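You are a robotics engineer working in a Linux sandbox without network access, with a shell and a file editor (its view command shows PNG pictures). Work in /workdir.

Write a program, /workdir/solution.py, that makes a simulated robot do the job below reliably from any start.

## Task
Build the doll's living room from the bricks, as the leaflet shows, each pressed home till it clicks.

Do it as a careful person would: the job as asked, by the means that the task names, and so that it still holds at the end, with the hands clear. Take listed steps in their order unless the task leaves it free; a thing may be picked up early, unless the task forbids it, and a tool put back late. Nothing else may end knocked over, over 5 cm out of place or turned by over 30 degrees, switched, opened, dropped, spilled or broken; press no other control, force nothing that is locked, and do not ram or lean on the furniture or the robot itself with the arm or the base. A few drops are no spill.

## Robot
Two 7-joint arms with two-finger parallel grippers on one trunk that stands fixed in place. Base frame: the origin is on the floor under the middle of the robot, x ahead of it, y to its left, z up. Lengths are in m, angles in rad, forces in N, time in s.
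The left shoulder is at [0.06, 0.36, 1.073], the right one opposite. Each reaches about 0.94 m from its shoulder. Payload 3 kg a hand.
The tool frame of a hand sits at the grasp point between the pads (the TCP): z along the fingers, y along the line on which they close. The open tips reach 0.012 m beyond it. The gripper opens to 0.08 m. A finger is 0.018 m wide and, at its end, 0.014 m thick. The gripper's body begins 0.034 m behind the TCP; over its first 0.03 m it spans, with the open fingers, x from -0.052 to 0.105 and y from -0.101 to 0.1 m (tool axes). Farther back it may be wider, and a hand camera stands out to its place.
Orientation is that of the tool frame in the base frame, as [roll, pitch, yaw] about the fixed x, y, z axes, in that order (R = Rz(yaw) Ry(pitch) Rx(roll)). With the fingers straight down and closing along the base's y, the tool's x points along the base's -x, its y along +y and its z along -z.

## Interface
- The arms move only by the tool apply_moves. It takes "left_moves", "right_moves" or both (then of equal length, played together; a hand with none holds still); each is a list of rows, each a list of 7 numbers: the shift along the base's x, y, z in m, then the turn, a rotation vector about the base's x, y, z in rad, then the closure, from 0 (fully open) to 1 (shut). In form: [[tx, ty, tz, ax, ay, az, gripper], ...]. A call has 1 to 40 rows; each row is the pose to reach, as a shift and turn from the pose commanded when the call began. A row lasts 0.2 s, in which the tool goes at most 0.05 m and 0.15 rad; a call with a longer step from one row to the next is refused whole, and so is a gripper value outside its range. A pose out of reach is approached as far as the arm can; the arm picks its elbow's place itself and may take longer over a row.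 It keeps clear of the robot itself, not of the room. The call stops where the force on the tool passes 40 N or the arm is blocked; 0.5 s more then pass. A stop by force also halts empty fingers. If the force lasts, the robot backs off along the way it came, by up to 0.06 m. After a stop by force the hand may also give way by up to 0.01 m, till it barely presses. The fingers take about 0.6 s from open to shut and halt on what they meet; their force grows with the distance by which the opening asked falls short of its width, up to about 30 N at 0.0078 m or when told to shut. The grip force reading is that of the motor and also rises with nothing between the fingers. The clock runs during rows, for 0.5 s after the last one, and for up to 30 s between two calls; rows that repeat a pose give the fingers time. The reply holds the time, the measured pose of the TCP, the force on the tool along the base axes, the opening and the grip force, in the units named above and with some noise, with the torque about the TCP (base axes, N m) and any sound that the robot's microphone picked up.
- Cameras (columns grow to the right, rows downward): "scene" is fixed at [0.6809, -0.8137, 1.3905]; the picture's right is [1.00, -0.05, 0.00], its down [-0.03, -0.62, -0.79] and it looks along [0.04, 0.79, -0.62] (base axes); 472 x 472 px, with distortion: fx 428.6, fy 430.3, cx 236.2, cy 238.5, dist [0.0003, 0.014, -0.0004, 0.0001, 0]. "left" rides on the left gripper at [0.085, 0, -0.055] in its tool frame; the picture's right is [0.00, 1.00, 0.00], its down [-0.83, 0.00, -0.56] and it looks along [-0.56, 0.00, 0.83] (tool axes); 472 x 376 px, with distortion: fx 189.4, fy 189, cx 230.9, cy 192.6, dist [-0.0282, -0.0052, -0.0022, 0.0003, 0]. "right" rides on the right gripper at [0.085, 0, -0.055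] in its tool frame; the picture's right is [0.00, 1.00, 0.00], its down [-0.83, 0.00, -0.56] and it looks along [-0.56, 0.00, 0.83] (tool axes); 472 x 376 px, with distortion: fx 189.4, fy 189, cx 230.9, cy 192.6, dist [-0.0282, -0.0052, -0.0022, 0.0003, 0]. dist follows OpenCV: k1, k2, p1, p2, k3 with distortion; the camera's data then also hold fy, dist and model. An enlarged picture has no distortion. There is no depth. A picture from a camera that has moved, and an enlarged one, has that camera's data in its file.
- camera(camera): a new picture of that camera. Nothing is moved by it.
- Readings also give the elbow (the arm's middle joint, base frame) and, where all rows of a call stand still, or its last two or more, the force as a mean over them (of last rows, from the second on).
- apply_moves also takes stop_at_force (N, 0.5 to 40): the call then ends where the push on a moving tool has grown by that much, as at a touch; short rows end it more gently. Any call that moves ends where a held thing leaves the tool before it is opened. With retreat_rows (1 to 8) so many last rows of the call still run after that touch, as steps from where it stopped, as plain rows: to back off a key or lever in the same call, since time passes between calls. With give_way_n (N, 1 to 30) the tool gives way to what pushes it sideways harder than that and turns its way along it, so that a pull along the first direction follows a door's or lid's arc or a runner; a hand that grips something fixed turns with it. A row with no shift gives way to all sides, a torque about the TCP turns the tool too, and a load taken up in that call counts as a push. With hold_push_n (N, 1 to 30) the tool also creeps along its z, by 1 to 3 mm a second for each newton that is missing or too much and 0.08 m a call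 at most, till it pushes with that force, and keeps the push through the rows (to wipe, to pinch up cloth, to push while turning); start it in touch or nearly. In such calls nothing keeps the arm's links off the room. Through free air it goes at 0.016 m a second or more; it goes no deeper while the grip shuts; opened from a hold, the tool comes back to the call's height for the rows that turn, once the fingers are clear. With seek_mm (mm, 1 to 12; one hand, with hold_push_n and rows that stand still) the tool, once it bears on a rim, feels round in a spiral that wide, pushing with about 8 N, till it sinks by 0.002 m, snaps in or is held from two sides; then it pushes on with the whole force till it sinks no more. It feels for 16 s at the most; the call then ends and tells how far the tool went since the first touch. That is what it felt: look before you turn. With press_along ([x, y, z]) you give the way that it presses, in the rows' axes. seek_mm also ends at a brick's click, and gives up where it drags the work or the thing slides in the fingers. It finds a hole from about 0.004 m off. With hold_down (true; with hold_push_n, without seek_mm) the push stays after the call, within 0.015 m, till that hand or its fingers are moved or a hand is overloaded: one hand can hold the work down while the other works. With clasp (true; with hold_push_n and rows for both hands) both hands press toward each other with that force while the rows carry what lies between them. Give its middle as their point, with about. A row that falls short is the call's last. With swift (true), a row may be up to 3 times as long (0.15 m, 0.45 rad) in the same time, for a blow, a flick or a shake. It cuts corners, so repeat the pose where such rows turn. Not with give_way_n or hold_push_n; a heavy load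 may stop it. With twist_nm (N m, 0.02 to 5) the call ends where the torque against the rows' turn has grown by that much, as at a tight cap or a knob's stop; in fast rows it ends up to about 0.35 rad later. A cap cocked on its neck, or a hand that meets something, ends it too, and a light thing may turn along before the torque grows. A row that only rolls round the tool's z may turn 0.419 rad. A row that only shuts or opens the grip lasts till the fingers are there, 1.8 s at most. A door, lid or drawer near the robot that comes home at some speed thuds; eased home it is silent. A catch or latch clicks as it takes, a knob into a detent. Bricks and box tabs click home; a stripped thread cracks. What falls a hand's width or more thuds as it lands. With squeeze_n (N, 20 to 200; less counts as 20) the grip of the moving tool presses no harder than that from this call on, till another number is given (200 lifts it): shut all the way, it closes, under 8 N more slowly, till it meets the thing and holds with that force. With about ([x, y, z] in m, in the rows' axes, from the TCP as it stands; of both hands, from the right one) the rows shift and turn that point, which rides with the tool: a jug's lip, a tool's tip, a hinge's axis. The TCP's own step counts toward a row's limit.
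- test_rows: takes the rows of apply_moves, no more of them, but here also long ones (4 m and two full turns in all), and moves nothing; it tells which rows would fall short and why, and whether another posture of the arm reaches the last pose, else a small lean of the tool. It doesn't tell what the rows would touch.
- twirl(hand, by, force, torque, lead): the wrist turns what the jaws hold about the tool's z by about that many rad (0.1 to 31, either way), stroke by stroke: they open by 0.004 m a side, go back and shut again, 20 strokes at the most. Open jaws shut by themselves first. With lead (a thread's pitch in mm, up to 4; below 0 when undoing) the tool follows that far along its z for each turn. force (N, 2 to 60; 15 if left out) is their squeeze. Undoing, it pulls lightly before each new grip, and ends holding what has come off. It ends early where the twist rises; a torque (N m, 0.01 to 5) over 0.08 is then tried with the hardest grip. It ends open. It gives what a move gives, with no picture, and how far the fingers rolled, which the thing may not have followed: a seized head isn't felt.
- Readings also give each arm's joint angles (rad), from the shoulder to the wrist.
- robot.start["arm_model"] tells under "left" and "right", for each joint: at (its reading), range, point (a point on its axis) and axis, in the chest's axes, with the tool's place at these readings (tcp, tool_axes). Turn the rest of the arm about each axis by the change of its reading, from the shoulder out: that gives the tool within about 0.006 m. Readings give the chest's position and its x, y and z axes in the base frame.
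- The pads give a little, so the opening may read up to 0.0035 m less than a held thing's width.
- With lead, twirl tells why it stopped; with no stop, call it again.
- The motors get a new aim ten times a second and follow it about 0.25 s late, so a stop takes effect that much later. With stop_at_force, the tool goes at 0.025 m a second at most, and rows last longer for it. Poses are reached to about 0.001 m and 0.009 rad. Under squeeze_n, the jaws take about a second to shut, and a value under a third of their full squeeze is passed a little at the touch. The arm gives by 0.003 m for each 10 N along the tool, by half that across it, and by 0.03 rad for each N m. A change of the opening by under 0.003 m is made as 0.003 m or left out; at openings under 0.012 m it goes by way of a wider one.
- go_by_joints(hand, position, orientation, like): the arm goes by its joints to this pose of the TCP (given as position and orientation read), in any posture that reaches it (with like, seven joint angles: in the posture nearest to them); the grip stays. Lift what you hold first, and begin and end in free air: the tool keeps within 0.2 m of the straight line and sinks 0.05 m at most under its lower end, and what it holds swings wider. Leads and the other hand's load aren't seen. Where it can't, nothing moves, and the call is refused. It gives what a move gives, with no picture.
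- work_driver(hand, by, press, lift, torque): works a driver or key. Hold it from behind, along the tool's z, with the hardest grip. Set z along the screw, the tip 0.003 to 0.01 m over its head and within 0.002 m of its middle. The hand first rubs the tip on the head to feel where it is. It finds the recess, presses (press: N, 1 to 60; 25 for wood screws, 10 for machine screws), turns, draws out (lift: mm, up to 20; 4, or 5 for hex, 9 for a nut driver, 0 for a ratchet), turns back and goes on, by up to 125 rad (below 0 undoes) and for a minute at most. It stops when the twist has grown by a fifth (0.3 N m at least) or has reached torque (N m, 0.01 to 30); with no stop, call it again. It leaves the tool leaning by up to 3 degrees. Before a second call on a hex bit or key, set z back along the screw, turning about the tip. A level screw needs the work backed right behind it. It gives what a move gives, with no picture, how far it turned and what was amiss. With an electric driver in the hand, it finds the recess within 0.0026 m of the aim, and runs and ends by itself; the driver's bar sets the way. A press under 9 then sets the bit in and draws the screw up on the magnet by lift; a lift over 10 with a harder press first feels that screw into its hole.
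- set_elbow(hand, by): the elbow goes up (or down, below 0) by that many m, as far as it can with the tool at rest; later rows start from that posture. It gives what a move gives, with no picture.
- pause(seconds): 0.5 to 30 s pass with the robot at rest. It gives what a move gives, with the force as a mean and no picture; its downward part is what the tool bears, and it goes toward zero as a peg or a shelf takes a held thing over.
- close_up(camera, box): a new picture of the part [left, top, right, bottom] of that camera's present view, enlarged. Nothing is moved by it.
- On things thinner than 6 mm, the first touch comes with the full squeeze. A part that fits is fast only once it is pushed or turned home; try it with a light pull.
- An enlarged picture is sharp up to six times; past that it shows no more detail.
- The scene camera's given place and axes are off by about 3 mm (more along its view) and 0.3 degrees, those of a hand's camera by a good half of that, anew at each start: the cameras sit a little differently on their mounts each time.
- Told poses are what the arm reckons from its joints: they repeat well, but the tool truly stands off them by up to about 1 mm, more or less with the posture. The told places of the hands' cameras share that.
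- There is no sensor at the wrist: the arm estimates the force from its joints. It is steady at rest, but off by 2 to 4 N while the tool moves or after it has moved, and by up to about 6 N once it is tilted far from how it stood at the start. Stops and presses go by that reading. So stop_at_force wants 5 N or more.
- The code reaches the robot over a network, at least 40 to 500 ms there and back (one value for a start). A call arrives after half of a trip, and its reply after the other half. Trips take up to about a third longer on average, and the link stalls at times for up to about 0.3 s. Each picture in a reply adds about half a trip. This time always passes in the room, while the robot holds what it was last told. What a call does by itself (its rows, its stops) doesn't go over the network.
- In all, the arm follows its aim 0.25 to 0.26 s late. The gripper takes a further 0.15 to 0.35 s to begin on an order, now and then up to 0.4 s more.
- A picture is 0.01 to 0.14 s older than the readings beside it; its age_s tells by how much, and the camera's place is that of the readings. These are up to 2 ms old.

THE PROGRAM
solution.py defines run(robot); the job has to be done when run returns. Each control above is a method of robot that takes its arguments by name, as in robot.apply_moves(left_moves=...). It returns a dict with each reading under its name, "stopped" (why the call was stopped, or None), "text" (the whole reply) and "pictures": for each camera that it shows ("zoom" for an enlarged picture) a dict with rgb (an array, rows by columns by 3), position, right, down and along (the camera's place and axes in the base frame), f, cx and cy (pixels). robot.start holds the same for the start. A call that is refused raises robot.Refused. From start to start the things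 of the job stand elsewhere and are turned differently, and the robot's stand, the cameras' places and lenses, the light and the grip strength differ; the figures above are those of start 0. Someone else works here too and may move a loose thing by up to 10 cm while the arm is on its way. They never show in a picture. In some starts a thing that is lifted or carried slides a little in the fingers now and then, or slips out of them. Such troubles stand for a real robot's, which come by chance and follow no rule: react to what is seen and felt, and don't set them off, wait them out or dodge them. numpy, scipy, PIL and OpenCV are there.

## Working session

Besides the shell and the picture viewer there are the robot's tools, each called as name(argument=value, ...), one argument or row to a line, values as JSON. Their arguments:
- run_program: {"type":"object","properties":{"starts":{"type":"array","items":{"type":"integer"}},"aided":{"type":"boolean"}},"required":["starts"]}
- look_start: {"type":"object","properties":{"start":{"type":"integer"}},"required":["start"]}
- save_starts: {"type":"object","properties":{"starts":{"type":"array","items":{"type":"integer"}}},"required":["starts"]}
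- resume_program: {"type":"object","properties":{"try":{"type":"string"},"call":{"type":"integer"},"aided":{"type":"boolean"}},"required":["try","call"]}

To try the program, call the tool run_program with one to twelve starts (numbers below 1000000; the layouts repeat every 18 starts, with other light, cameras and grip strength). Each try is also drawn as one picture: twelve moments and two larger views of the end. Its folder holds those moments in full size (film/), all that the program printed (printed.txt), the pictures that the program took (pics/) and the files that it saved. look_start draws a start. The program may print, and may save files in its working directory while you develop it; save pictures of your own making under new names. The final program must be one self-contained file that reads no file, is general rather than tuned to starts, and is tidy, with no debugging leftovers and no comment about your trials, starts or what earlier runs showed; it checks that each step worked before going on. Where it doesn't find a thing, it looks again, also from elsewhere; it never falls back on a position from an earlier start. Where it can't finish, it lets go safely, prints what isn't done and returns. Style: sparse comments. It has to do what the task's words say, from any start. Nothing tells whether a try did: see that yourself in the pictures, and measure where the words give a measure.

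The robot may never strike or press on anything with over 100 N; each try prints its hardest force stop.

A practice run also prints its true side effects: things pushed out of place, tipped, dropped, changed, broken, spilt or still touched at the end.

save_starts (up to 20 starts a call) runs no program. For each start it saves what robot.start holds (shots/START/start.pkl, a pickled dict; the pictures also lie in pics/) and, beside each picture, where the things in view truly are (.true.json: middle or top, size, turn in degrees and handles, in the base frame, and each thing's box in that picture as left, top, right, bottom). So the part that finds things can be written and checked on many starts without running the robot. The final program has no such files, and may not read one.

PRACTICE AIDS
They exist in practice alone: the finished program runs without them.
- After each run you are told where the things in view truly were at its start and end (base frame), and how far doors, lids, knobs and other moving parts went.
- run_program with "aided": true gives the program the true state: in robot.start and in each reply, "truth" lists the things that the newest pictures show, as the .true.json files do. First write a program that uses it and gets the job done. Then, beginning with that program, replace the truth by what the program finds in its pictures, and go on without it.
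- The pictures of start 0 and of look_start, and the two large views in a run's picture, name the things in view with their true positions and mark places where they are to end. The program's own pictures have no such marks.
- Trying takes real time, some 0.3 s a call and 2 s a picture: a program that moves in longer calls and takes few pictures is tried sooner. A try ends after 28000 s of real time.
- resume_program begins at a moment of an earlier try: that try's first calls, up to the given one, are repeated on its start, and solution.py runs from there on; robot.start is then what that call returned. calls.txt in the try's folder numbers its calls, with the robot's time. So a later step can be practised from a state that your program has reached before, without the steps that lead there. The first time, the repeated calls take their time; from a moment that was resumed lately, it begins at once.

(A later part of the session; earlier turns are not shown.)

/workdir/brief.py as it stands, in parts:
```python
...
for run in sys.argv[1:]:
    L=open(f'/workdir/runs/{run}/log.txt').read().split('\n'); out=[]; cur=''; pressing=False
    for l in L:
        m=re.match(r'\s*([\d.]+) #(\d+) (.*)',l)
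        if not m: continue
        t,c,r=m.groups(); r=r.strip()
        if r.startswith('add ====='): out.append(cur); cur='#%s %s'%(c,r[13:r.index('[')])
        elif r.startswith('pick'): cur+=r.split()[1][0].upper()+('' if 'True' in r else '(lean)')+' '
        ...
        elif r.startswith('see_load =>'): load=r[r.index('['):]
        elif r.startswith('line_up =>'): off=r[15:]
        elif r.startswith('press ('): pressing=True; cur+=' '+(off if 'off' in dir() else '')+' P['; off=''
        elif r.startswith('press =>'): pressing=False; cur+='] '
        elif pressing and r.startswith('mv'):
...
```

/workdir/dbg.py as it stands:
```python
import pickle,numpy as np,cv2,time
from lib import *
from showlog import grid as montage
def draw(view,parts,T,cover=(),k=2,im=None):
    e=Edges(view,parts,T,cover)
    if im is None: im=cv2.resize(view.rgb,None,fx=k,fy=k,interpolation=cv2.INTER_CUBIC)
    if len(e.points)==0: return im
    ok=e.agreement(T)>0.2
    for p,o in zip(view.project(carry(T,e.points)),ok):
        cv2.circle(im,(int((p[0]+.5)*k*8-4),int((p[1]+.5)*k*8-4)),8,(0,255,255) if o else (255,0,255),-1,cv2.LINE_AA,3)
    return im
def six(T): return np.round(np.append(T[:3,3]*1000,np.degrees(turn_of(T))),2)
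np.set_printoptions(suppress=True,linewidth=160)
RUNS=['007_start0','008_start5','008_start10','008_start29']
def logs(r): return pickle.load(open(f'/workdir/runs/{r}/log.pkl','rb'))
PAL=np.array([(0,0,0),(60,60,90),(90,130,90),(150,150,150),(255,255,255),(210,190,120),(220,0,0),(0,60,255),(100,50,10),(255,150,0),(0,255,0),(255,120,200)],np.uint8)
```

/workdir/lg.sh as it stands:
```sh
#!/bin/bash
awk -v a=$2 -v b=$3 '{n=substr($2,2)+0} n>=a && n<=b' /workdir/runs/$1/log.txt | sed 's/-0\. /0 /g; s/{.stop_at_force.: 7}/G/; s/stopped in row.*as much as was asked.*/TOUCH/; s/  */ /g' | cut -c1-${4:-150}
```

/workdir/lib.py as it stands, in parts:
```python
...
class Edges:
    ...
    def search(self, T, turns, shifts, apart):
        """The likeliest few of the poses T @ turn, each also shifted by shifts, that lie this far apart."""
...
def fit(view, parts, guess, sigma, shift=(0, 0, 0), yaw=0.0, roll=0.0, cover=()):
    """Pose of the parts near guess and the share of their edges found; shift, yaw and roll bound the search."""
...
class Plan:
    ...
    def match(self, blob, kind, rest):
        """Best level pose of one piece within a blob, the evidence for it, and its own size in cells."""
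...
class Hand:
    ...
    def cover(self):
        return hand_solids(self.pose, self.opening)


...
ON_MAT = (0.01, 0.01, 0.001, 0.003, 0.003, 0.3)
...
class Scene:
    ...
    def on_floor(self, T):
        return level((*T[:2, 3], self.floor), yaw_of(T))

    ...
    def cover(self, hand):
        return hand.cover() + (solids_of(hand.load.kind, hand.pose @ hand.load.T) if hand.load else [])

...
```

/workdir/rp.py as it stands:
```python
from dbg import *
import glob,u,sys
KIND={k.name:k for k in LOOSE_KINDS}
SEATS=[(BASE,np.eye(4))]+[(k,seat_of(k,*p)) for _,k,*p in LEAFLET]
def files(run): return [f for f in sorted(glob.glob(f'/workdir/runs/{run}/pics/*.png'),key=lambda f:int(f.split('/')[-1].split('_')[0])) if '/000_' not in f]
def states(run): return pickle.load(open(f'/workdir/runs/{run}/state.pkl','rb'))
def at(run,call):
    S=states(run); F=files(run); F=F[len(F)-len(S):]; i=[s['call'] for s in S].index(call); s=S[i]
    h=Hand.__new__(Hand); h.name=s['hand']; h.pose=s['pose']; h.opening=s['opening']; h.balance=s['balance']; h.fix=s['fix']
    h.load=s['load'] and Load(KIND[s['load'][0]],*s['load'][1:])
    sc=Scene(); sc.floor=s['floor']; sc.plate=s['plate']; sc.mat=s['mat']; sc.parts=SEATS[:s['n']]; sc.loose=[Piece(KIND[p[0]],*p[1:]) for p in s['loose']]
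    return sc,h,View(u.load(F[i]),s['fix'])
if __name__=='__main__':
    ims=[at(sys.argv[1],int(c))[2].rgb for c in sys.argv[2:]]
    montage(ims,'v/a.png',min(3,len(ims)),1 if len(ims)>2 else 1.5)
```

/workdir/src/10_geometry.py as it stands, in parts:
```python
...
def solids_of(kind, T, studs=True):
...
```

```bash
cd /workdir && python3 brief.py 011_start101 011_start104 011_start10| grep -e tile | cut -c1-420; ./lg.sh 011_start101 380 402 | grep -e close_up -e 'see_seat =>'; ./lg.sh 011_start104 400 430 | grep -e close_up
```

```text
#188 6 white tile R z [-0.01 0.10 5.47 | 0.14 -0.15 -0.08] P[44.2/4 43.7/10 42.4/17 42.4/20 42.7/4 ] zS[-0.08 0.38 2.13 | 0.14 0.67 -0.21]   P[48.4/1 46.3/6 45.0/11 44.6/19! 44.8/2 ] zS[-0.05 0.39 0.47 | 0.18 0.14 -0.17] 
#217 7 white tile R <<pick the grip on the white tile missed #223>> plate:0.67#226 
#226 7 white tile R(lean) <put_down #231> R zzzz [-0.15 -0.58 6.13 | 0.16 0.08 0.26] P[44.8/2 44.3/9 42.2/14 42.1/18 42.4/2 ] zS[-0.07 0.38 1.22 | 0.60 0.78 -0.29]   P[48.3/1 45.6/4 44.6/11! 44.7/2 ] zS[-0.07 0.51 0.43 | 1.10 0.08 -0.33] 
#272 8 blue tile L zz [-0.19 0.22 6.48 | -0.64 -0.76 0.32] P[42.5/3 41.8/10 41.6/16 41.5/19 41.9/1 ] zS[0.28 0.01 2.60 | -0.54 -0.54 0.09]   P[47.0/0 46.3/8 44.4/10 44.2/18! 44.4/1 ] zS[0.22 0.35 0.45 | -0.80 -0.29 -0.03] 
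#304 9 blue tile L zzzzz [0.54 0.40 5.37 | -0.22 -0.57 0.20] P[43.2/0 43.1/8 43.1/16 43.0/1 ] zS[1.32 1.49 4.23 | 0.50 0.24 -0.27] <take_off #330> <<make_fast the blue tile did not go home #333>> plate:0.70#336 <put_down #336> 
#342 9 blue tile L zz [0.03 -0.26 6.64 | -0.34 -0.65 0.20] P[43.3/0 42.2/8 41.5/14 41.4/17 41.7/2 ] zS[0.24 0.19 2.05 | 0.46 -0.73 -0.14]   P[46.4/-2 45.8/4 44.3/9 43.9/17! 44.2/-1 ] zS[0.22 0.34 0.49 | -0.58 -0.16 -0.04] 
#234 6 white tile R zz [-0.35 0.31 5.70 | 0.17 -0.02 0.13] P[44.6/2 44.2/9 41.8/12 41.7/18 42.0/1 ] zS[-0.09 0.45 1.09 | -0.03 0.77 -0.05]   P[47.4/0 44.9/4 44.6/11 44.1/18! 44.4/0 ] zS[-0.08 0.46 0.53 | 0.04 0.05 -0.02] 
#265 7 white tile R zzzzz [0.18 -0.52 5.46 | 0.29 -0.43 0.03] P[44.6/2 44.2/9 42.0/13 41.9/19 42.2/2 ] z_seat:0.74#292 S[-0.08 0.43 1.38 | 0.25 0.51 -0.36]   P[47.8/2 44.9/4 44.6/10 44.1/18! 44.3/1 ] zS[-0.03 0.65 0.47 | 0.76 -0.13 -0.39] 
#302 8 blue tile L zzzzz_load:0.74#322 <<line_up the blue tile has slid in the fingers #322>> plate:0.74#325 <put_down #325> 
#331 8 blue tile L zz_load:0.74#344 _load:0.74#344 zz [0.14 -0.46 5.53 | -0.05 -0.05 -0.29] P[43.3/2 42.6/8 42.2/15 42.2/17 42.3/2 ] zS[0.30 0.06 2.92 | -1.06 -0.50 -0.37]   P[47.6/0 47.2/8 44.6/11! 45.5/0 ] zS[0.22 0.34 0.51 | -0.74 -0.00 -0.41] 
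#365 9 blue tile L plate:0.67#375 zz [-0.44 -0.09 6.39 | 0.10 -0.14 -0.41] P[43.1/2 42.6/10 42.3/18 42.5/3 ] zS[0.29 0.28 3.13 | 0.07 -0.34 -0.15]   P[47.7/1 47.6/9 44.6/13! 44.7/1 ] zS[0.32 -0.01 0.23 | -0.99 -0.33 -0.17] 
#234 6 white tile R zzz [-0.14 0.31 5.56 | -0.17 -0.31 0.27] P[43.8/3 42.3/10 41.5/16 41.4/18 41.7/5 ] zS[-0.16 0.49 2.49 | 0.57 0.49 0.02]   P[46.5/1 45.9/7 43.8/13! 43.9/0 ] zS[-0.11 0.53 0.52 | 0.07 -0.05 0.04] 
#266 7 white tile R zz [-0.35 0.03 5.96 | -0.02 -0.41 0.25] P[44.0/2 43.9/11 43.8/19 43.6/2 ] zS[-0.05 0.28 4.64 | -1.95 0.36 -0.13]   P[47.2/3 46.6/12 43.7/14! 43.9/2 ] zS[-0.02 0.71 0.50 | 0.92 0.10 -0.12] 
#295 8 blue tile L zz [-0.16 0.06 6.03 | -0.00 0.05 -0.10] P[42.5/2 42.3/8 42.1/17 42.5/2 ] zS[0.23 -0.31 3.76 | 0.80 -0.44 -0.01]   P[48.0/1 47.8/7 44.7/11! 44.8/2 ] zS[0.17 0.21 0.32 | -0.85 -0.20 -0.05] 
#325 9 blue tile L zzz [-0.42 -0.30 5.77 | -0.32 -0.05 0.06] P[42.4/0 42.2/8 41.9/17 42.2/3 ] zS[0.29 0.06 3.82 | 0.59 -0.25 -0.04]   P[48.0/1 47.5/8 44.6/11! 44.7/0 ] zS[0.24 0.07 0.30 | -1.00 0.07 -0.11] 
 617.2 #384 close_up {'camera': 'left', 'box': [101, 152, 359, 358]} 
 619.2 #386 close_up {'camera': 'left', 'box': [99, 151, 362, 360]} 
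 620.5 #388 close_up {'camera': 'left', 'box': [101, 152, 360, 358]} 
 621.9 #390 close_up {'camera': 'left', 'box': [101, 153, 360, 359]} 
 637.2 #400 close_up {'camera': 'left', 'box': [118, 131, 340, 308]} 
 637.2 #400 see_seat => [0.40 0.58 2.64 | -0.72 -0.12 0.14]
 642.1 #407 close_up {'camera': 'left', 'box': [99, 150, 362, 359]} 
 643.3 #409 close_up {'camera': 'left', 'box': [100, 150, 362, 360]} 
 644.7 #411 close_up {'camera': 'left', 'box': [101, 152, 361, 359]} 
 659.7 #421 close_up {'camera': 'left', 'box': [119, 129, 342, 307]} 
```

```bash
cd /workdir && cat > seat.py <<'E'
from rp import *
ims=[]
for a in sys.argv[1:]:
    r,c=a.split(':'); sc,h,v=at(r,int(c)); cover=sc.cover(h); n=len(sc.parts); kind,frame=SEATS[n]
    seat=sc.plate@frame
    ims.append(cv2.resize(v.rgb,None,fx=2,fy=2,interpolation=cv2.INTER_CUBIC))
    T,s=fit(v,sc.parts,sc.on_floor(sc.plate),ON_MAT,(0.003,0.003,0.002),0.02,cover=cover+([] if h.load else solids_of(kind,seat))); print(a,s)
    im=draw(v,sc.parts,T,cover+([] if h.load else solids_of(kind,seat)))
    ims.append(im)
montage(ims,'v/a.png',2,0.9)
E
python3 seat.py 011_start101:390 011_start101:400
```

```text
011_start101:390 0.91158925571828
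011_start101:400 0.9102795844180452
```

View /workdir/v/a.png

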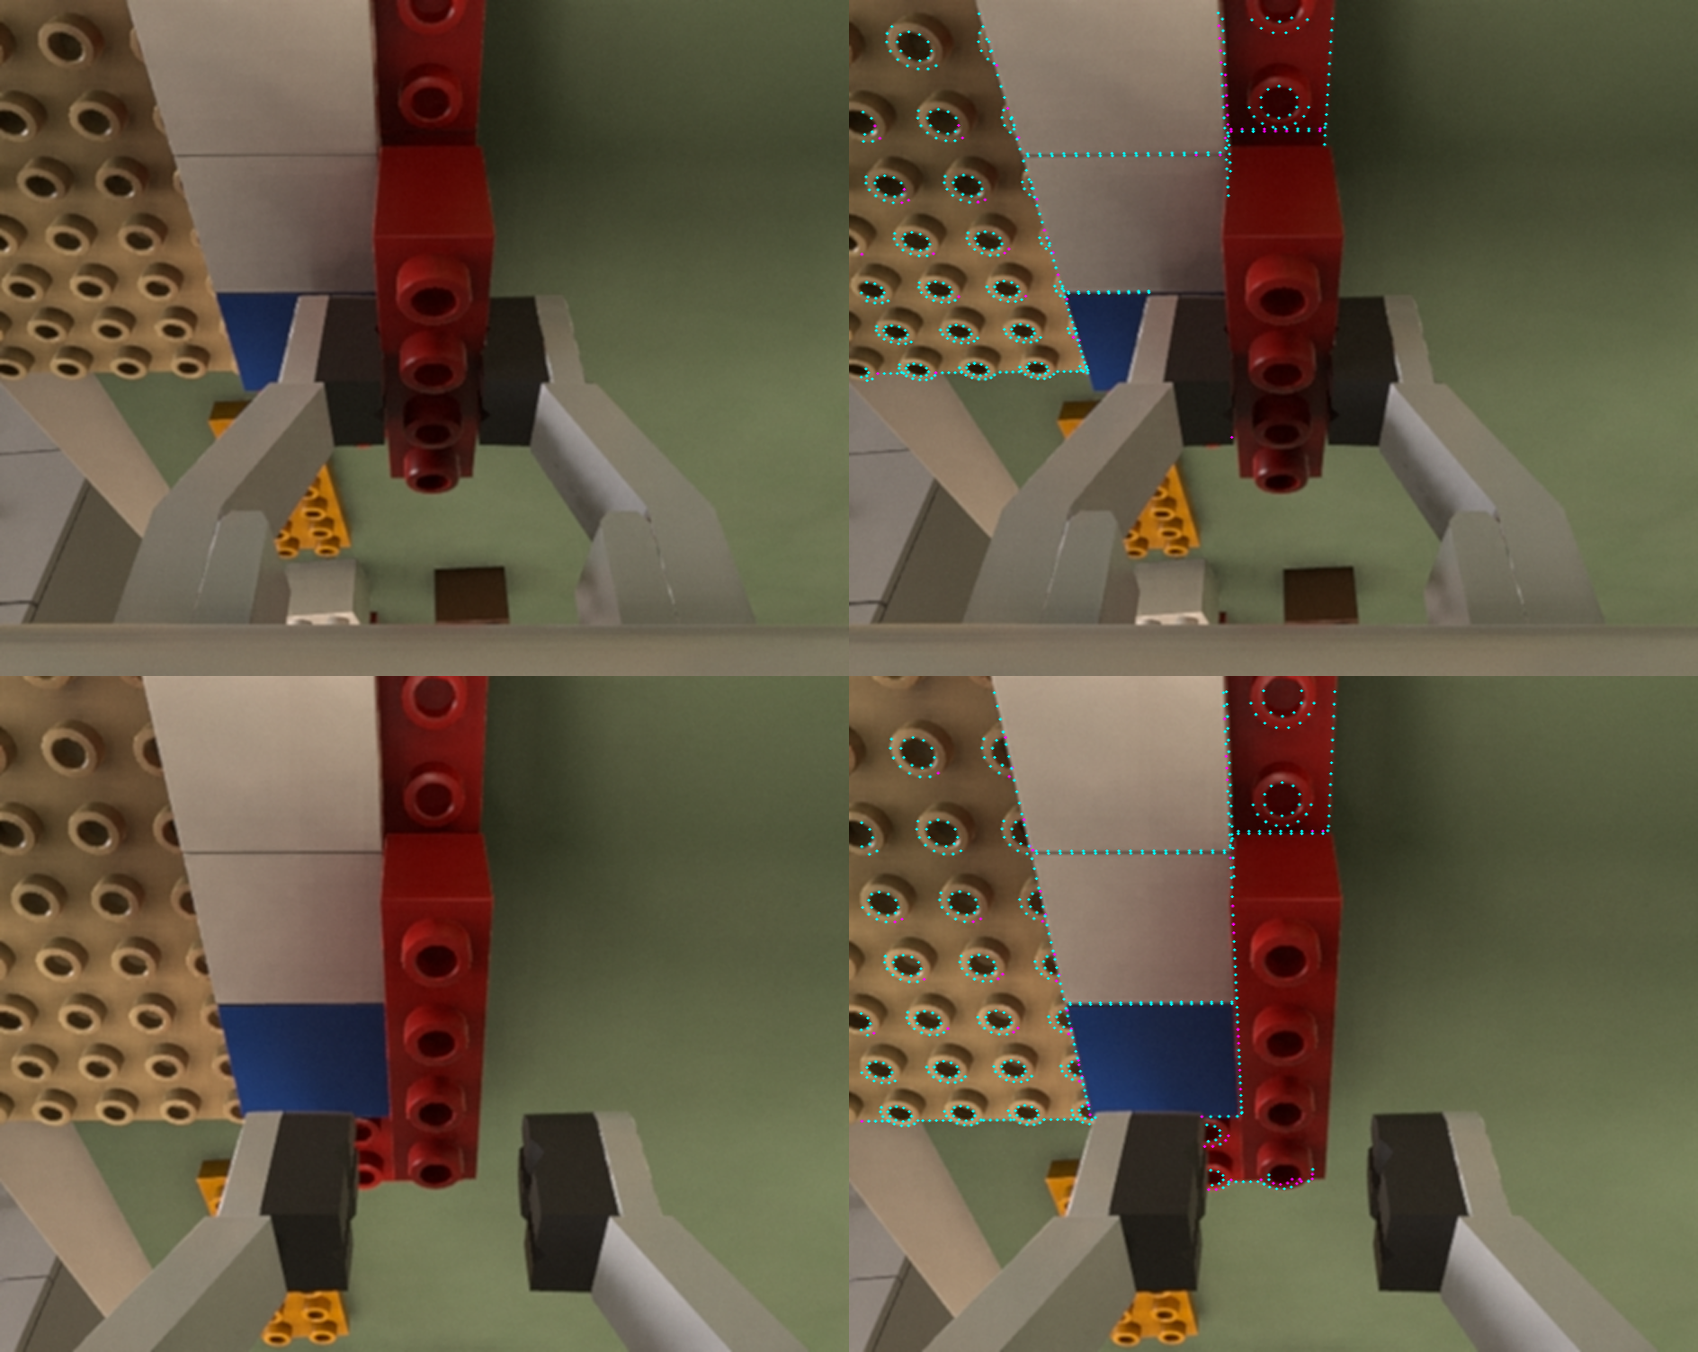

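```bash
cd /workdir && cat > t11.py <<'E'
import re,numpy as np,sys
from rp import *
for run in sys.argv[1:]:
    S=states(run); z=None; rows=[]; cur=None; pressing=False; grip=None
    for l in open(f'runs/{run}/log.txt'):
        m=re.match(r'\s*([\d.]+) #(\d+) (.*)',l)
        if not m: continue
        c=int(m[2]); r=m[3].strip()
        if r.startswith('add ====='): name=r[13:r.index('[')]
        elif r.startswith('mv'):
            q=re.search(r'mv (\w).*-> \[(.*?), (.*?), (.*?)\] F \[(.*?), (.*?), (.*?)\]',r); z=float(q[4])*1000; h=q[1]
            if pressing and cur: cur['p'].append((z,float(q[7]),'click' in r))
        elif r.startswith('see_load => True'): load=r[r.index('['):]
        elif r.startswith('line_up =>'): cur=dict(name=name,h=h,c=c,z=z,off=np.array(r[16:-1].replace('|','').split(),float),p=[],load=load); pressing=True
        elif r.startswith('press =>') and cur:
            pressing=False; p=cur['p']; click=any(x[2] for x in p)
            zend=[x for x in p if x[2]][0][0] if click else p[-2][0]
            if 'tile' not in name: print(run[4:],'#%d'%cur['c'],name[:16].ljust(16),cur['h'],'off',cur['off'][:3],'click' if click else 'STUCK','travel %.1f'%(cur['z']-zend),'err %.1f'%(cur['off'][2]-(cur['z']-zend)-(0 if click else 4.2)),cur['load'])
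            cur=None
E
python3 t11.py 011_start101 011_start104 011_start10 011_start103 011_start102| grep -e 1x4 -e STUCK -e 2x6; python3 t11.py 011_start103 | head -8
```

```text
start101 #56 0 red 2x3 brick  l off [-0.18  0.52  5.52] STUCK travel 2.2 err -0.9 [0.05 -1.09 0.70 | 0.22 -0.08 -0.30]
start101 #390 10 red 1x4 brick l off [0.54 0.14 5.68] STUCK travel 2.9 err -1.4 [0.05 -1.36 0.12 | -0.02 0.18 0.08]
start101 #451 10 red 1x4 brick l off [ 0.1  -0.12  5.59] STUCK travel 2.2 err -0.8 [0.02 -1.15 -0.84 | -0.03 0.15 0.01]
start101 #510 10 red 1x4 brick l off [-0.24  0.12  6.48] STUCK travel 3.7 err -1.4 [0.05 -1.58 0.04 | -0.04 0.08 0.04]
start101 #569 10 red 1x4 brick l off [-0.14  0.18  6.15] STUCK travel 3.0 err -1.0 [0.04 -1.29 -0.51 | -0.07 0.10 0.03]
start101 #635 10 red 1x4 brick l off [0.57 0.29 5.59] click travel 5.4 err 0.2 [0.16 0.03 0.56 | 0.12 0.17 0.14]
start101 #657 11 red 1x4 brick l off [0.24 0.05 6.04] click travel 6.0 err 0.0 [0.12 0.92 -0.64 | 0.15 0.09 0.57]
start101 #832 17 orange 2x6 pl r off [-0.33  0.03  5.11] click travel 5.8 err -0.7 [0.07 0.38 0.50 | 0.02 0.10 0.06]
start104 #411 10 red 1x4 brick l off [-0.11  0.51  5.62] STUCK travel 2.9 err -1.5 [0.21 -0.71 0.24 | -0.06 0.06 -0.30]
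start104 #472 10 red 1x4 brick l off [0.25 0.41 6.  ] STUCK travel 3.6 err -1.8 [0.21 -1.35 -0.26 | -0.02 0.01 -0.19]
start104 #534 10 red 1x4 brick l off [0.41 0.26 6.12] STUCK travel 3.6 err -1.7 [0.26 -1.42 -2.67 | -0.14 0.01 -0.15]
start104 #597 10 red 1x4 brick l off [0.08 0.59 5.57] STUCK travel 2.8 err -1.4 [0.25 -1.09 0.30 | -0.09 -0.04 -0.13]
start104 #644 10 red 1x4 brick l off [-0.06 -0.05  5.69] STUCK travel 2.6 err -1.1 [0.31 -1.47 0.54 | -0.03 0.08 0.01]
start104 #704 10 red 1x4 brick l off [-0.14 -0.5   5.73] STUCK travel 3.0 err -1.5 [0.20 -1.13 -1.89 | 0.06 0.03 -0.26]
start10 #373 10 red 1x4 brick l off [0.07 0.43 5.48] STUCK travel 2.3 err -1.0 [-0.03 -0.18 2.02 | -0.13 -0.00 -0.03]
start10 #410 10 red 1x4 brick l off [0.38 0.13 4.74] STUCK travel 1.4 err -0.9 [-0.08 -0.02 1.49 | -0.02 0.00 -0.10]
start10 #469 10 red 1x4 brick l off [-0.04 -0.32  4.9 ] STUCK travel 4.3 err -3.6 [-0.01 0.83 2.09 | -0.04 -0.02 -0.04]
start10 #501 11 red 1x4 brick l off [-0.14 -0.24  5.29] STUCK travel 4.4 err -3.3 [-0.12 0.91 2.09 | -0.05 -0.04 0.21]
start10 #680 17 orange 2x6 pl r off [-0.38  0.09  6.27] click travel 6.5 err -0.2 [-0.12 0.20 -0.28 | 0.34 0.25 -0.26]
start103 #315 10 red 1x4 brick l off [0.1  0.4  5.44] click travel 5.4 err 0.0 [-0.14 0.02 1.00 | -0.31 0.05 -0.05]
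start103 #335 11 red 1x4 brick l off [-0.16 -0.02  5.34] click travel 5.4 err -0.1 [-0.22 0.92 1.66 | -0.10 0.07 0.35]
start103 #489 17 orange 2x6 pl r off [-0.25 -0.05  5.67] click travel 6.3 err -0.6 [-0.16 -0.75 0.59 | -0.15 -0.03 0.17]
start102 #363 10 red 1x4 brick l off [-0.12 -0.13  6.15] click travel 6.3 err -0.2 [0.12 -0.37 0.71 | -0.08 0.02 -0.12]
start102 #387 11 red 1x4 brick l off [-0.3  -0.43  6.1 ] click travel 6.4 err -0.3 [-0.00 -0.17 -0.30 | -0.29 0.12 0.04]
start102 #561 17 orange 2x6 pl r off [ 0.74 -0.32  5.08] click travel 6.0 err -0.9 [-0.03 -0.21 -0.40 | -0.22 0.11 0.21]
start103 #55 0 red 2x3 brick  l off [-0.08  0.43  5.78] click travel 6.5 err -0.7 [-0.09 -0.60 0.67 | 0.12 0.08 -0.00]
start103 #77 1 red 2x3 brick  r off [ 0.29 -0.15  5.81] click travel 5.6 err 0.2 [-0.12 0.03 -0.43 | -0.05 -0.06 0.81]
start103 #98 2 red 2x3 brick  r off [-0.18  0.29  6.16] click travel 6.5 err -0.3 [-0.11 -0.46 -0.61 | -0.11 0.01 0.08]
start103 #121 3 red 2x3 brick  l off [-0.46  0.25  5.37] click travel 5.4 err -0.0 [-0.12 -0.09 0.34 | -0.06 0.06 -0.06]
start103 #143 4 red 2x3 brick  l off [-0.03  0.48  5.85] click travel 5.9 err -0.1 [-0.16 0.36 0.43 | -0.14 0.09 0.17]
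start103 #165 5 red 2x3 brick  r off [0.24 0.17 6.05] click travel 6.3 err -0.2 [-0.10 0.37 1.02 | -0.02 -0.03 0.02]
start103 #315 10 red 1x4 brick l off [0.1  0.4  5.44] click travel 5.4 err 0.0 [-0.14 0.02 1.00 | -0.31 0.05 -0.05]
start103 #335 11 red 1x4 brick l off [-0.16 -0.02  5.34] click travel 5.4 err -0.1 [-0.22 0.92 1.66 | -0.10 0.07 0.35]
```

```bash
cd /workdir && ls && wc -l src/* && cat build.sh && cat src/10_geometry.py
```

```text
bench.py
brief.py
build.sh
dbg.py
debug_tail.py
ed.py
exp_base.py
fix.pkl
ids.py
lab.py
lay.py
lg.sh
lib.py
mis.py
mont.py
pics
rp.py
runs
seat.py
shots
showlog.py
solution.py
src
src_010
start0
t1.py
t10.py
t11.py
t2.py
t3.py
t4.py
t5.py
t6.py
t7.py
t8.py
t9.py
u.py
v
  157 src/10_geometry.py
  248 src/20_vision.py
  228 src/30_colour.py
  176 src/40_hand.py
  170 src/50_scene.py
  530 src/60_job.py
 1509 total
#!/bin/bash
cd /workdir; cat src/10* > lib.py; for f in src/20* src/30*; do printf '\n\n' >> lib.py; cat $f >> lib.py; done; cat src/[4-9]* >> lib.py
if [ "$1" = final ]; then cp lib.py solution.py; else cat lib.py debug_tail.py > solution.py; fi
python3 -c "import solution"
"""Builds the doll's living room from loose bricks on the studded base plate."""
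import contextlib
import functools
import itertools
from collections import namedtuple

import cv2
import numpy as np
from scipy import ndimage
from scipy.optimize import least_squares
from scipy.spatial.transform import Rotation

PITCH = 0.016
BRICK, FLAT = 0.0192, 0.0064
STUD_H, STUD_R, HOLE_R = 0.0042, 0.0046, 0.00283
PLAY = 0.00022

Kind = namedtuple("Kind", "name colour nx ny height studs round")
BASE = Kind("base plate", "beige", 8, 12, FLAT, True, False)
SEAT = Kind("red 2x3 brick", "red", 3, 2, BRICK, True, False)
BACK = Kind("red 1x4 brick", "red", 1, 4, BRICK, True, False)
BLUE_TILE = Kind("blue tile", "blue", 2, 2, FLAT, False, False)
WHITE_TILE = Kind("white tile", "white", 2, 2, FLAT, False, False)
LEG = Kind("white 2x2 brick", "white", 2, 2, BRICK, True, False)
POT = Kind("brown 2x2 brick", "brown", 2, 2, BRICK, True, False)
TOP = Kind("orange 2x6 plate", "orange", 2, 6, FLAT, True, False)
STEM = Kind("green round brick", "green", 2, 2, BRICK, True, True)
FLOWER = Kind("pink round plate", "pink", 2, 2, FLAT, True, True)
LOOSE_KINDS = (SEAT, BACK, BLUE_TILE, WHITE_TILE, LEG, POT, TOP, STEM, FLOWER)

# The leaflet: step, piece, its first row (from the front), its first column (from the left), bricks under it.
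LEAFLET = (
    (2, SEAT, 5, 4, 0), (2, SEAT, 5, 6, 0),
    (3, SEAT, 5, 8, 0), (3, SEAT, 5, 2, 0),
    (4, SEAT, 5, 0, 0), (4, SEAT, 5, 10, 0),
    (5, WHITE_TILE, 5, 4, 1), (5, WHITE_TILE, 5, 6, 1), (5, BLUE_TILE, 5, 8, 1), (5, BLUE_TILE, 5, 2, 1),
    (6, BACK, 7, 6, 1), (6, BACK, 7, 2, 1),
    (7, SEAT, 5, 0, 1), (7, SEAT, 5, 10, 1),
    (8, POT, 0, 10, 0), (8, LEG, 1, 6, 0), (8, LEG, 1, 2, 0),
    (9, TOP, 1, 2, 1), (9, STEM, 0, 10, 1),
    (10, FLOWER, 0, 10, 2),
)


def pose(position=(0, 0, 0), turn=(0, 0, 0)):
    T = np.eye(4)
    T[:3, :3] = Rotation.from_rotvec(turn).as_matrix()
    T[:3, 3] = position
    return T


def level(position, yaw=0.0):
    return pose(position, (0, 0, yaw))


def inverse(T):
    return np.linalg.inv(T)


def carry(T, points):
    return np.asarray(points, float) @ T[:3, :3].T + T[:3, 3]


def shifted(T, by):
    return pose(by) @ T


def turn_of(T):
    return Rotation.from_matrix(T[:3, :3]).as_rotvec()


def yaw_of(T):
    return np.arctan2(T[1, 0] - T[0, 1], T[0, 0] + T[1, 1])


def tilt_of(T):
    return np.arccos(np.clip(T[2, 2], -1, 1))


def wrap(angle, period=2 * np.pi):
    return (angle + period / 2) % period - period / 2


def alike(a, b):
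    """Whether two kinds can be mistaken for each other from afar."""
    return (a.colour, a.nx, a.ny) == (b.colour, b.nx, b.ny)


def half_size(kind):
    return np.array([kind.nx, kind.ny]) * PITCH / 2 - PLAY


def full_height(kind):
    return kind.height + STUD_H * kind.studs


def stud_centres(kind):
    if not kind.studs:
        return np.zeros((0, 2))
    grid = itertools.product(np.arange(kind.nx) - (kind.nx - 1) / 2, np.arange(kind.ny) - (kind.ny - 1) / 2)
    return PITCH * np.array(list(grid))


def circle(n):
    a = (np.arange(n) + 0.5) * 2 * np.pi / n
    return np.stack([np.cos(a), np.sin(a)], 1)


def at_height(xy, z):
    return np.column_stack([xy, np.broadcast_to(z, len(xy))])


def outline(kind):
    if kind.round:
        return circle(24) * half_size(kind)
    return half_size(kind) * [[1, 1], [-1, 1], [-1, -1], [1, -1]]


def hull_points(kind):
    rims = (stud_centres(kind)[:, None] + STUD_R * circle(8)).reshape(-1, 2)
    return np.vstack([at_height(outline(kind), 0), at_height(outline(kind), kind.height),
                      at_height(rims, full_height(kind))])


# A solid is an upright box, or a cylinder of radius half[0], standing on the origin of its frame.
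Solid = namedtuple("Solid", "frame half height round")


def solids_of(kind, T, studs=True):
    found = [Solid(T, half_size(kind), kind.height, kind.round)]
    for x, y in stud_centres(kind) if studs else ():
        frame = T.copy()
        frame[:3, 3] = carry(T, (x, y, kind.height))
        found.append(Solid(frame, np.array([STUD_R, STUD_R]), STUD_H, True))
    return found


def hidden(points, eye, solids, shrink=0.0002):
    """Which points lie inside or behind one of the solids."""
    out = np.zeros(len(points), bool)
    for solid in solids:
        R, origin = solid.frame[:3, :3], solid.frame[:3, 3]
        e = (eye - origin) @ R
        d = (points - eye) @ R
        d[np.abs(d) < 1e-9] = 1e-9
        high = np.append(solid.half - shrink, solid.height - shrink)
        low = np.append(-high[:2], -shrink)
        t0, t1 = (low - e) / d, (high - e) / d
        enter, leave = np.minimum(t0, t1).max(1), np.maximum(t0, t1).min(1)
        if solid.round:
            a, b = (d[:, :2] ** 2).sum(1), d[:, :2] @ e[:2]
            root = np.sqrt(np.maximum(b * b - a * (e[:2] @ e[:2] - high[0] ** 2), 0))
            enter, leave = np.maximum(enter, (-b - root) / a), np.minimum(leave, (-b + root) / a)
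        out |= (enter < leave) & (enter < 1) & (leave > 0)
    return out
```

```bash
cd /workdir && cat src/20_vision.py
```

```text
class View:
    """A picture with its camera; fix is the measured error of the camera's mount."""

    def __init__(self, picture, fix=np.eye(4)):
        self.rgb = np.ascontiguousarray(picture["rgb"], np.uint8)
        self.size = np.array(self.rgb.shape[1::-1])
        axes = np.array([picture["right"], picture["down"], picture["along"]], float).T
        self.told = pose(picture["position"], Rotation.from_matrix(axes).as_rotvec())
        self.frame = self.told @ fix
        self.eye = self.frame[:3, 3]
        self.focal = np.array([picture["f"], picture.get("fy") or picture["f"]], float)
        self.centre = np.array([picture["cx"], picture["cy"]], float)
        self.dist = np.zeros(5) if picture.get("dist") is None else np.array(picture["dist"], float)
        self.smooth = cv2.GaussianBlur(self.rgb.astype(np.float32), (0, 0), 0.7)
        light = cv2.GaussianBlur(self.smooth, (0, 0), 8) + 30
        self.gx = cv2.Scharr(self.smooth, cv2.CV_32F, 1, 0) / (32 * light)
        self.gy = cv2.Scharr(self.smooth, cv2.CV_32F, 0, 1) / (32 * light)
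        self.grain = float(np.median(np.linalg.norm(self.gx, axis=2))) + 0.002

    def ridges(self):
        """For eight directions, how near each pixel is to an edge that faces that way."""
        maps = []
        for a in np.arange(8) * np.pi / 8:
            across = np.linalg.norm(self.gx * np.cos(a) + self.gy * np.sin(a), axis=2)
            along = np.linalg.norm(self.gy * np.cos(a) - self.gx * np.sin(a), axis=2)
            edge = np.maximum(across - 0.7 * along - self.grain, 0).astype(np.float32)
            edge = edge / (edge + 4 * self.grain)
            edge = cv2.GaussianBlur(edge, (0, 0), 1.0) - 0.5 * cv2.GaussianBlur(edge, (0, 0), 5)
            edge[[0, -1]] = edge[:, [0, -1]] = 0
            maps.append(edge)
        return np.array(maps)

    def project(self, points):
        c = (np.asarray(points, float) - self.eye) @ self.frame[:3, :3]
        depth = np.maximum(c[..., 2], 1e-3)
        x, y = c[..., 0] / depth, c[..., 1] / depth
        if self.dist.any():
            k1, k2, p1, p2, k3 = self.dist
            r = np.minimum(x * x + y * y, 3.2)
            s = 1 + r * (k1 + r * (k2 + r * k3))
            x, y = x * s + 2 * p1 * x * y + p2 * (r + 2 * x * x), y * s + p1 * (r + 2 * y * y) + 2 * p2 * x * y
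        return np.stack([x, y], -1) * self.focal + self.centre

    def inside(self, uv, margin=3):
        return ((uv >= margin) & (uv < self.size - 1 - margin)).all(-1)

    def pixel_size(self, point):
        return (np.asarray(point) - self.eye) @ self.frame[:3, 2] / self.focal[0]


def sample(image, uv):
    uv = np.asarray(uv, np.float32)
    return cv2.remap(image, uv[..., 0], uv[..., 1], cv2.INTER_LINEAR, borderMode=cv2.BORDER_REPLICATE)


def edge_rows(kind, eye, step):
    """Rows of point, tangent and weight along the edges of a piece that show from eye, in its own frame."""
    rows = []

    def line(a, b, weight):
        n = max(int(np.linalg.norm(b - a) / step), 2)
        s = (np.arange(n) + 0.5)[:, None] / n
        rows.append(np.column_stack([a + s * (b - a), np.tile((b - a) / np.linalg.norm(b - a), (n, 1)),
                                     np.full(n, weight)]))

    def ring(centre, radius, z, near, far):
        u = circle(max(int(2 * np.pi * radius / step), 10))
        facing = u @ (eye[:2] - centre) > radius
        rows.append(np.column_stack([at_height(centre + radius * u, z), -u[:, 1], u[:, 0], 0 * u[:, 0],
                                     np.where(facing, near, far)]))

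    def flanks(centre, radius, z0, z1, weight):
        d = eye[:2] - centre
        if np.linalg.norm(d) > 3 * radius:
            for side in (-1, 1):
                a = np.arctan2(d[1], d[0]) + side * np.arccos(radius / np.linalg.norm(d))
                p = centre + radius * np.array([np.cos(a), np.sin(a)])
                line(np.append(p, z0), np.append(p, z1), weight)

    h = kind.height
    if kind.round:
        radius = half_size(kind)[0]
        ring(np.zeros(2), radius, h, 0.6, 1)
        ring(np.zeros(2), radius, 0, 1, 0)
        flanks(np.zeros(2), radius, 0, h, 1)
    else:
        corners = outline(kind)
        sides = np.roll(corners, -1, 0) - corners
        facing = sides[:, 1] * (eye[0] - corners[:, 0]) - sides[:, 0] * (eye[1] - corners[:, 1]) > 0
        for i, a in enumerate(corners):
            b = a + sides[i]
            line(np.append(a, h), np.append(b, h), 0.6 if facing[i] else 1)
            if facing[i]:
                line(np.append(a, 0), np.append(b, 0), 1)
            if facing[i] != facing[i - 1]:
                line(np.append(a, 0), np.append(a, h), 1)
    for centre in stud_centres(kind):
        ring(centre, HOLE_R, h + STUD_H, 1, 1)
        ring(centre, STUD_R, h + STUD_H, 0, 0.5)
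    rows = np.vstack(rows)
    return rows[rows[:, 6] > 0]


class Edges:
    """The visible edges of a rigid group of pieces, given as (kind, frame within the group), at pose T."""

    def __init__(self, view, parts, T, cover=()):
        self.view = view
        step = max(5 * view.pixel_size(T[:3, 3]), 0.001)
        points, tangents, weights, owners, solids = [], [], [], [], list(cover)
        for i, (kind, frame) in enumerate(parts):
            rows = edge_rows(kind, carry(inverse(T @ frame), view.eye), step)
            points.append(carry(frame, rows[:, :3]))
            tangents.append(rows[:, 3:6] @ frame[:3, :3].T)
            weights.append(rows[:, 6])
            owners.append(np.full(len(rows), i))
            solids += solids_of(kind, T @ frame)
        points = np.vstack(points)
        world = carry(T, points)
        keep = view.inside(view.project(world), 6)
        keep[keep] = ~hidden(world[keep], view.eye, solids)
        self.points, self.tangents = points[keep], np.vstack(tangents)[keep]
        self.weights, self.owners = np.concatenate(weights)[keep], np.concatenate(owners)[keep]

    def in_picture(self, T):
        uv = self.view.project(carry(T, self.points))
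        along = self.view.project(carry(T, self.points + 1e-4 * self.tangents)) - uv
        along /= np.linalg.norm(along, axis=1, keepdims=True) + 1e-12
        return uv, along[:, ::-1] * [1, -1]

    def offsets(self, T, reach):
        """For each point, how far along its normal the picture's edge lies, and how plain that edge is."""
        uv, normal = self.in_picture(T)
        s = np.arange(-np.ceil(2 * reach) - 2, np.ceil(2 * reach) + 3) / 2
        across, lengthwise = 0, 0
        for slide in (-1.5, 0, 1.5):
            at = (uv + slide * normal[:, ::-1] * [1, -1])[:, None] + s[None, :, None] * normal[:, None]
            gx, gy = sample(self.view.gx, at), sample(self.view.gy, at)
            across = across + (gx * normal[:, 0, None, None] + gy * normal[:, 1, None, None]) / 3
            lengthwise = lengthwise + (gy * normal[:, 0, None, None] - gx * normal[:, 1, None, None]) / 3
        g, other = np.linalg.norm(across, axis=2), np.linalg.norm(lengthwise, axis=2)
        mid = g[:, 1:-1]
        peak = (mid >= g[:, :-2]) & (mid > g[:, 2:]) & (mid > 1.5 * other[:, 1:-1])
        best = np.argmax(peak * mid * np.exp(-0.5 * (s[1:-1] / (0.6 * reach)) ** 2), 1) + 1
        i = np.arange(len(uv))
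        before, top, after = g[i, best - 1], g[i, best], g[i, best + 1]
        offset = s[best] + 0.25 * np.clip((after - before) / np.maximum(2 * top - before - after, 1e-9), -1, 1)
        plain = np.clip((top / self.view.grain - 1.2) / 2.5, 0, 1) * peak[i, best - 1] * self.view.inside(uv)
        return uv, normal, offset, plain

    def agreement(self, T):
        _, _, offset, plain = self.offsets(T, 2)
        return self.weights * plain * (np.abs(offset) < 1.3)

    def score(self, T):
        if len(self.points) < 12:
            return 0.0
        return self.agreement(T).sum() / self.weights.sum()

    def search(self, T, turns, shifts, apart):
        """The likeliest few of the poses T @ turn, each also shifted by shifts, that lie this far apart."""
        view = self.view
        pick = np.linspace(0, len(self.points) - 1, min(len(self.points), 700)).astype(int)
        totals = []
        for turn in turns:
            _, normal = self.in_picture(T @ turn)
            way = np.round(np.arctan2(normal[pick, 1], normal[pick, 0]) * 8 / np.pi).astype(int) % 8
            uv = view.project(carry(T @ turn, self.points[pick])[None] + (shifts @ T[:3, :3].T)[:, None])
            uv = np.clip(np.round(uv).astype(int), 0, view.size - 1)
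            totals.append(view.ridges[way[None], uv[..., 1], uv[..., 0]] @ self.weights[pick])
        totals, found = np.array(totals), []
        while len(found) < 3 and np.isfinite(totals).any():
            turn, shift = np.unravel_index(totals.argmax(), totals.shape)
            found.append(T @ pose(shifts[shift]) @ turns[turn])
            totals[:, np.linalg.norm(shifts - shifts[shift], axis=1) < apart] = -np.inf
        return found

    def refine(self, T, prior, sigma):
        """Least squares on the edges; sigma holds how far (x, y, z, roll, pitch, yaw) may stray from prior."""
        stiffness = 1 / np.asarray(sigma, float) ** 2
        for reach in (3, 2.5, 2, 1.5, 1.5) if len(self.points) >= 12 else ():
            uv, normal, offset, plain = self.offsets(T, reach)
            J = np.column_stack([
                ((self.view.project(carry(T @ pose(d[:3], d[3:]), self.points)) - uv) * normal).sum(1) / 1e-5
                for d in 1e-5 * np.eye(6)])
            away = inverse(prior) @ T
            away = np.append(away[:3, 3], turn_of(away))
            d = np.zeros(6)
            for _ in range(4):
                w = self.weights * plain / (1 + ((offset - J @ d) / (0.4 * reach)) ** 2) ** 2 * 0.5
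                d = np.linalg.solve(J.T @ (w[:, None] * J) + np.diag(stiffness), J.T @ (w * offset) - stiffness * away)
            T = T @ pose(d[:3], d[3:])
        return T


def spread(limit, step):
    n = int(np.ceil(limit / step))
    return np.arange(-n, n + 1) * limit / max(n, 1)


def grid(limits, step):
    return np.array(list(itertools.product(*(spread(limit, step) for limit in limits))))


def fit(view, parts, guess, sigma, shift=(0, 0, 0), yaw=0.0, roll=0.0, cover=()):
    """Pose of the parts near guess and the share of their edges found; shift, yaw and roll bound the search."""
    edges = Edges(view, parts, guess, cover)
    if len(edges.points) < 12:
        return guess, 0.0
    step = 2 * view.pixel_size(guess[:3, 3])
    swing = step / np.sqrt((edges.points ** 2).sum(1).mean())
    turns = [pose(turn=(r, 0, y)) for r in spread(roll, swing) for y in spread(yaw, swing)]
    found = []
    first, *others = edges.search(guess, turns, grid(shift, step), 2.2 * step)
    for T in [first, guess] + others if any(shift) else [first]:
        for _ in range(2):
            edges = Edges(view, parts, T, cover)
            T = edges.refine(T, guess, sigma)
        found.append((T, edges.score(T)))
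        if found[-1][1] > 0.87:
            break
    return max(found, key=lambda f: f[1] - 8 * np.linalg.norm((f[0] - guess)[:3, 3]))


def blankness(view, kind, T):
    """Share of a piece's top that shows no edges, as on a tile."""
    uv = view.project(carry(T, at_height(grid(0.7 * half_size(kind), 0.001), kind.height)))[None]
    return (np.linalg.norm(np.concatenate([sample(view.gx, uv), sample(view.gy, uv)], -1), axis=-1) < 0.05).mean()


def solve_mount(cameras, sightings, top):
    """Error of a hand camera's mount, from the plate as seen (in the camera's frame) from several told poses.

    top is the height of the plate's underside as the fingers felt it.
    """
    first = cameras[0] @ sightings[0]

    def misfit(q):
        fix, plate = pose(q[:3], q[3:6]), first @ pose(q[6:9], q[9:])
        errors = [inverse(plate) @ camera @ fix @ seen for camera, seen in zip(cameras, sightings)]
        return np.concatenate([q[:3] / 0.003, q[3:6] / 0.004, [(plate[2, 3] - top) / 5e-5], plate[2, :2] / 0.002]
                              + [np.append(e[:3, 3] / 2e-4, turn_of(e) / 0.001) for e in errors])

    found = least_squares(misfit, np.zeros(12), x_scale=0.001)
    return pose(found.x[:3], found.x[3:6]), float(np.abs(found.fun[9:]).max())
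```

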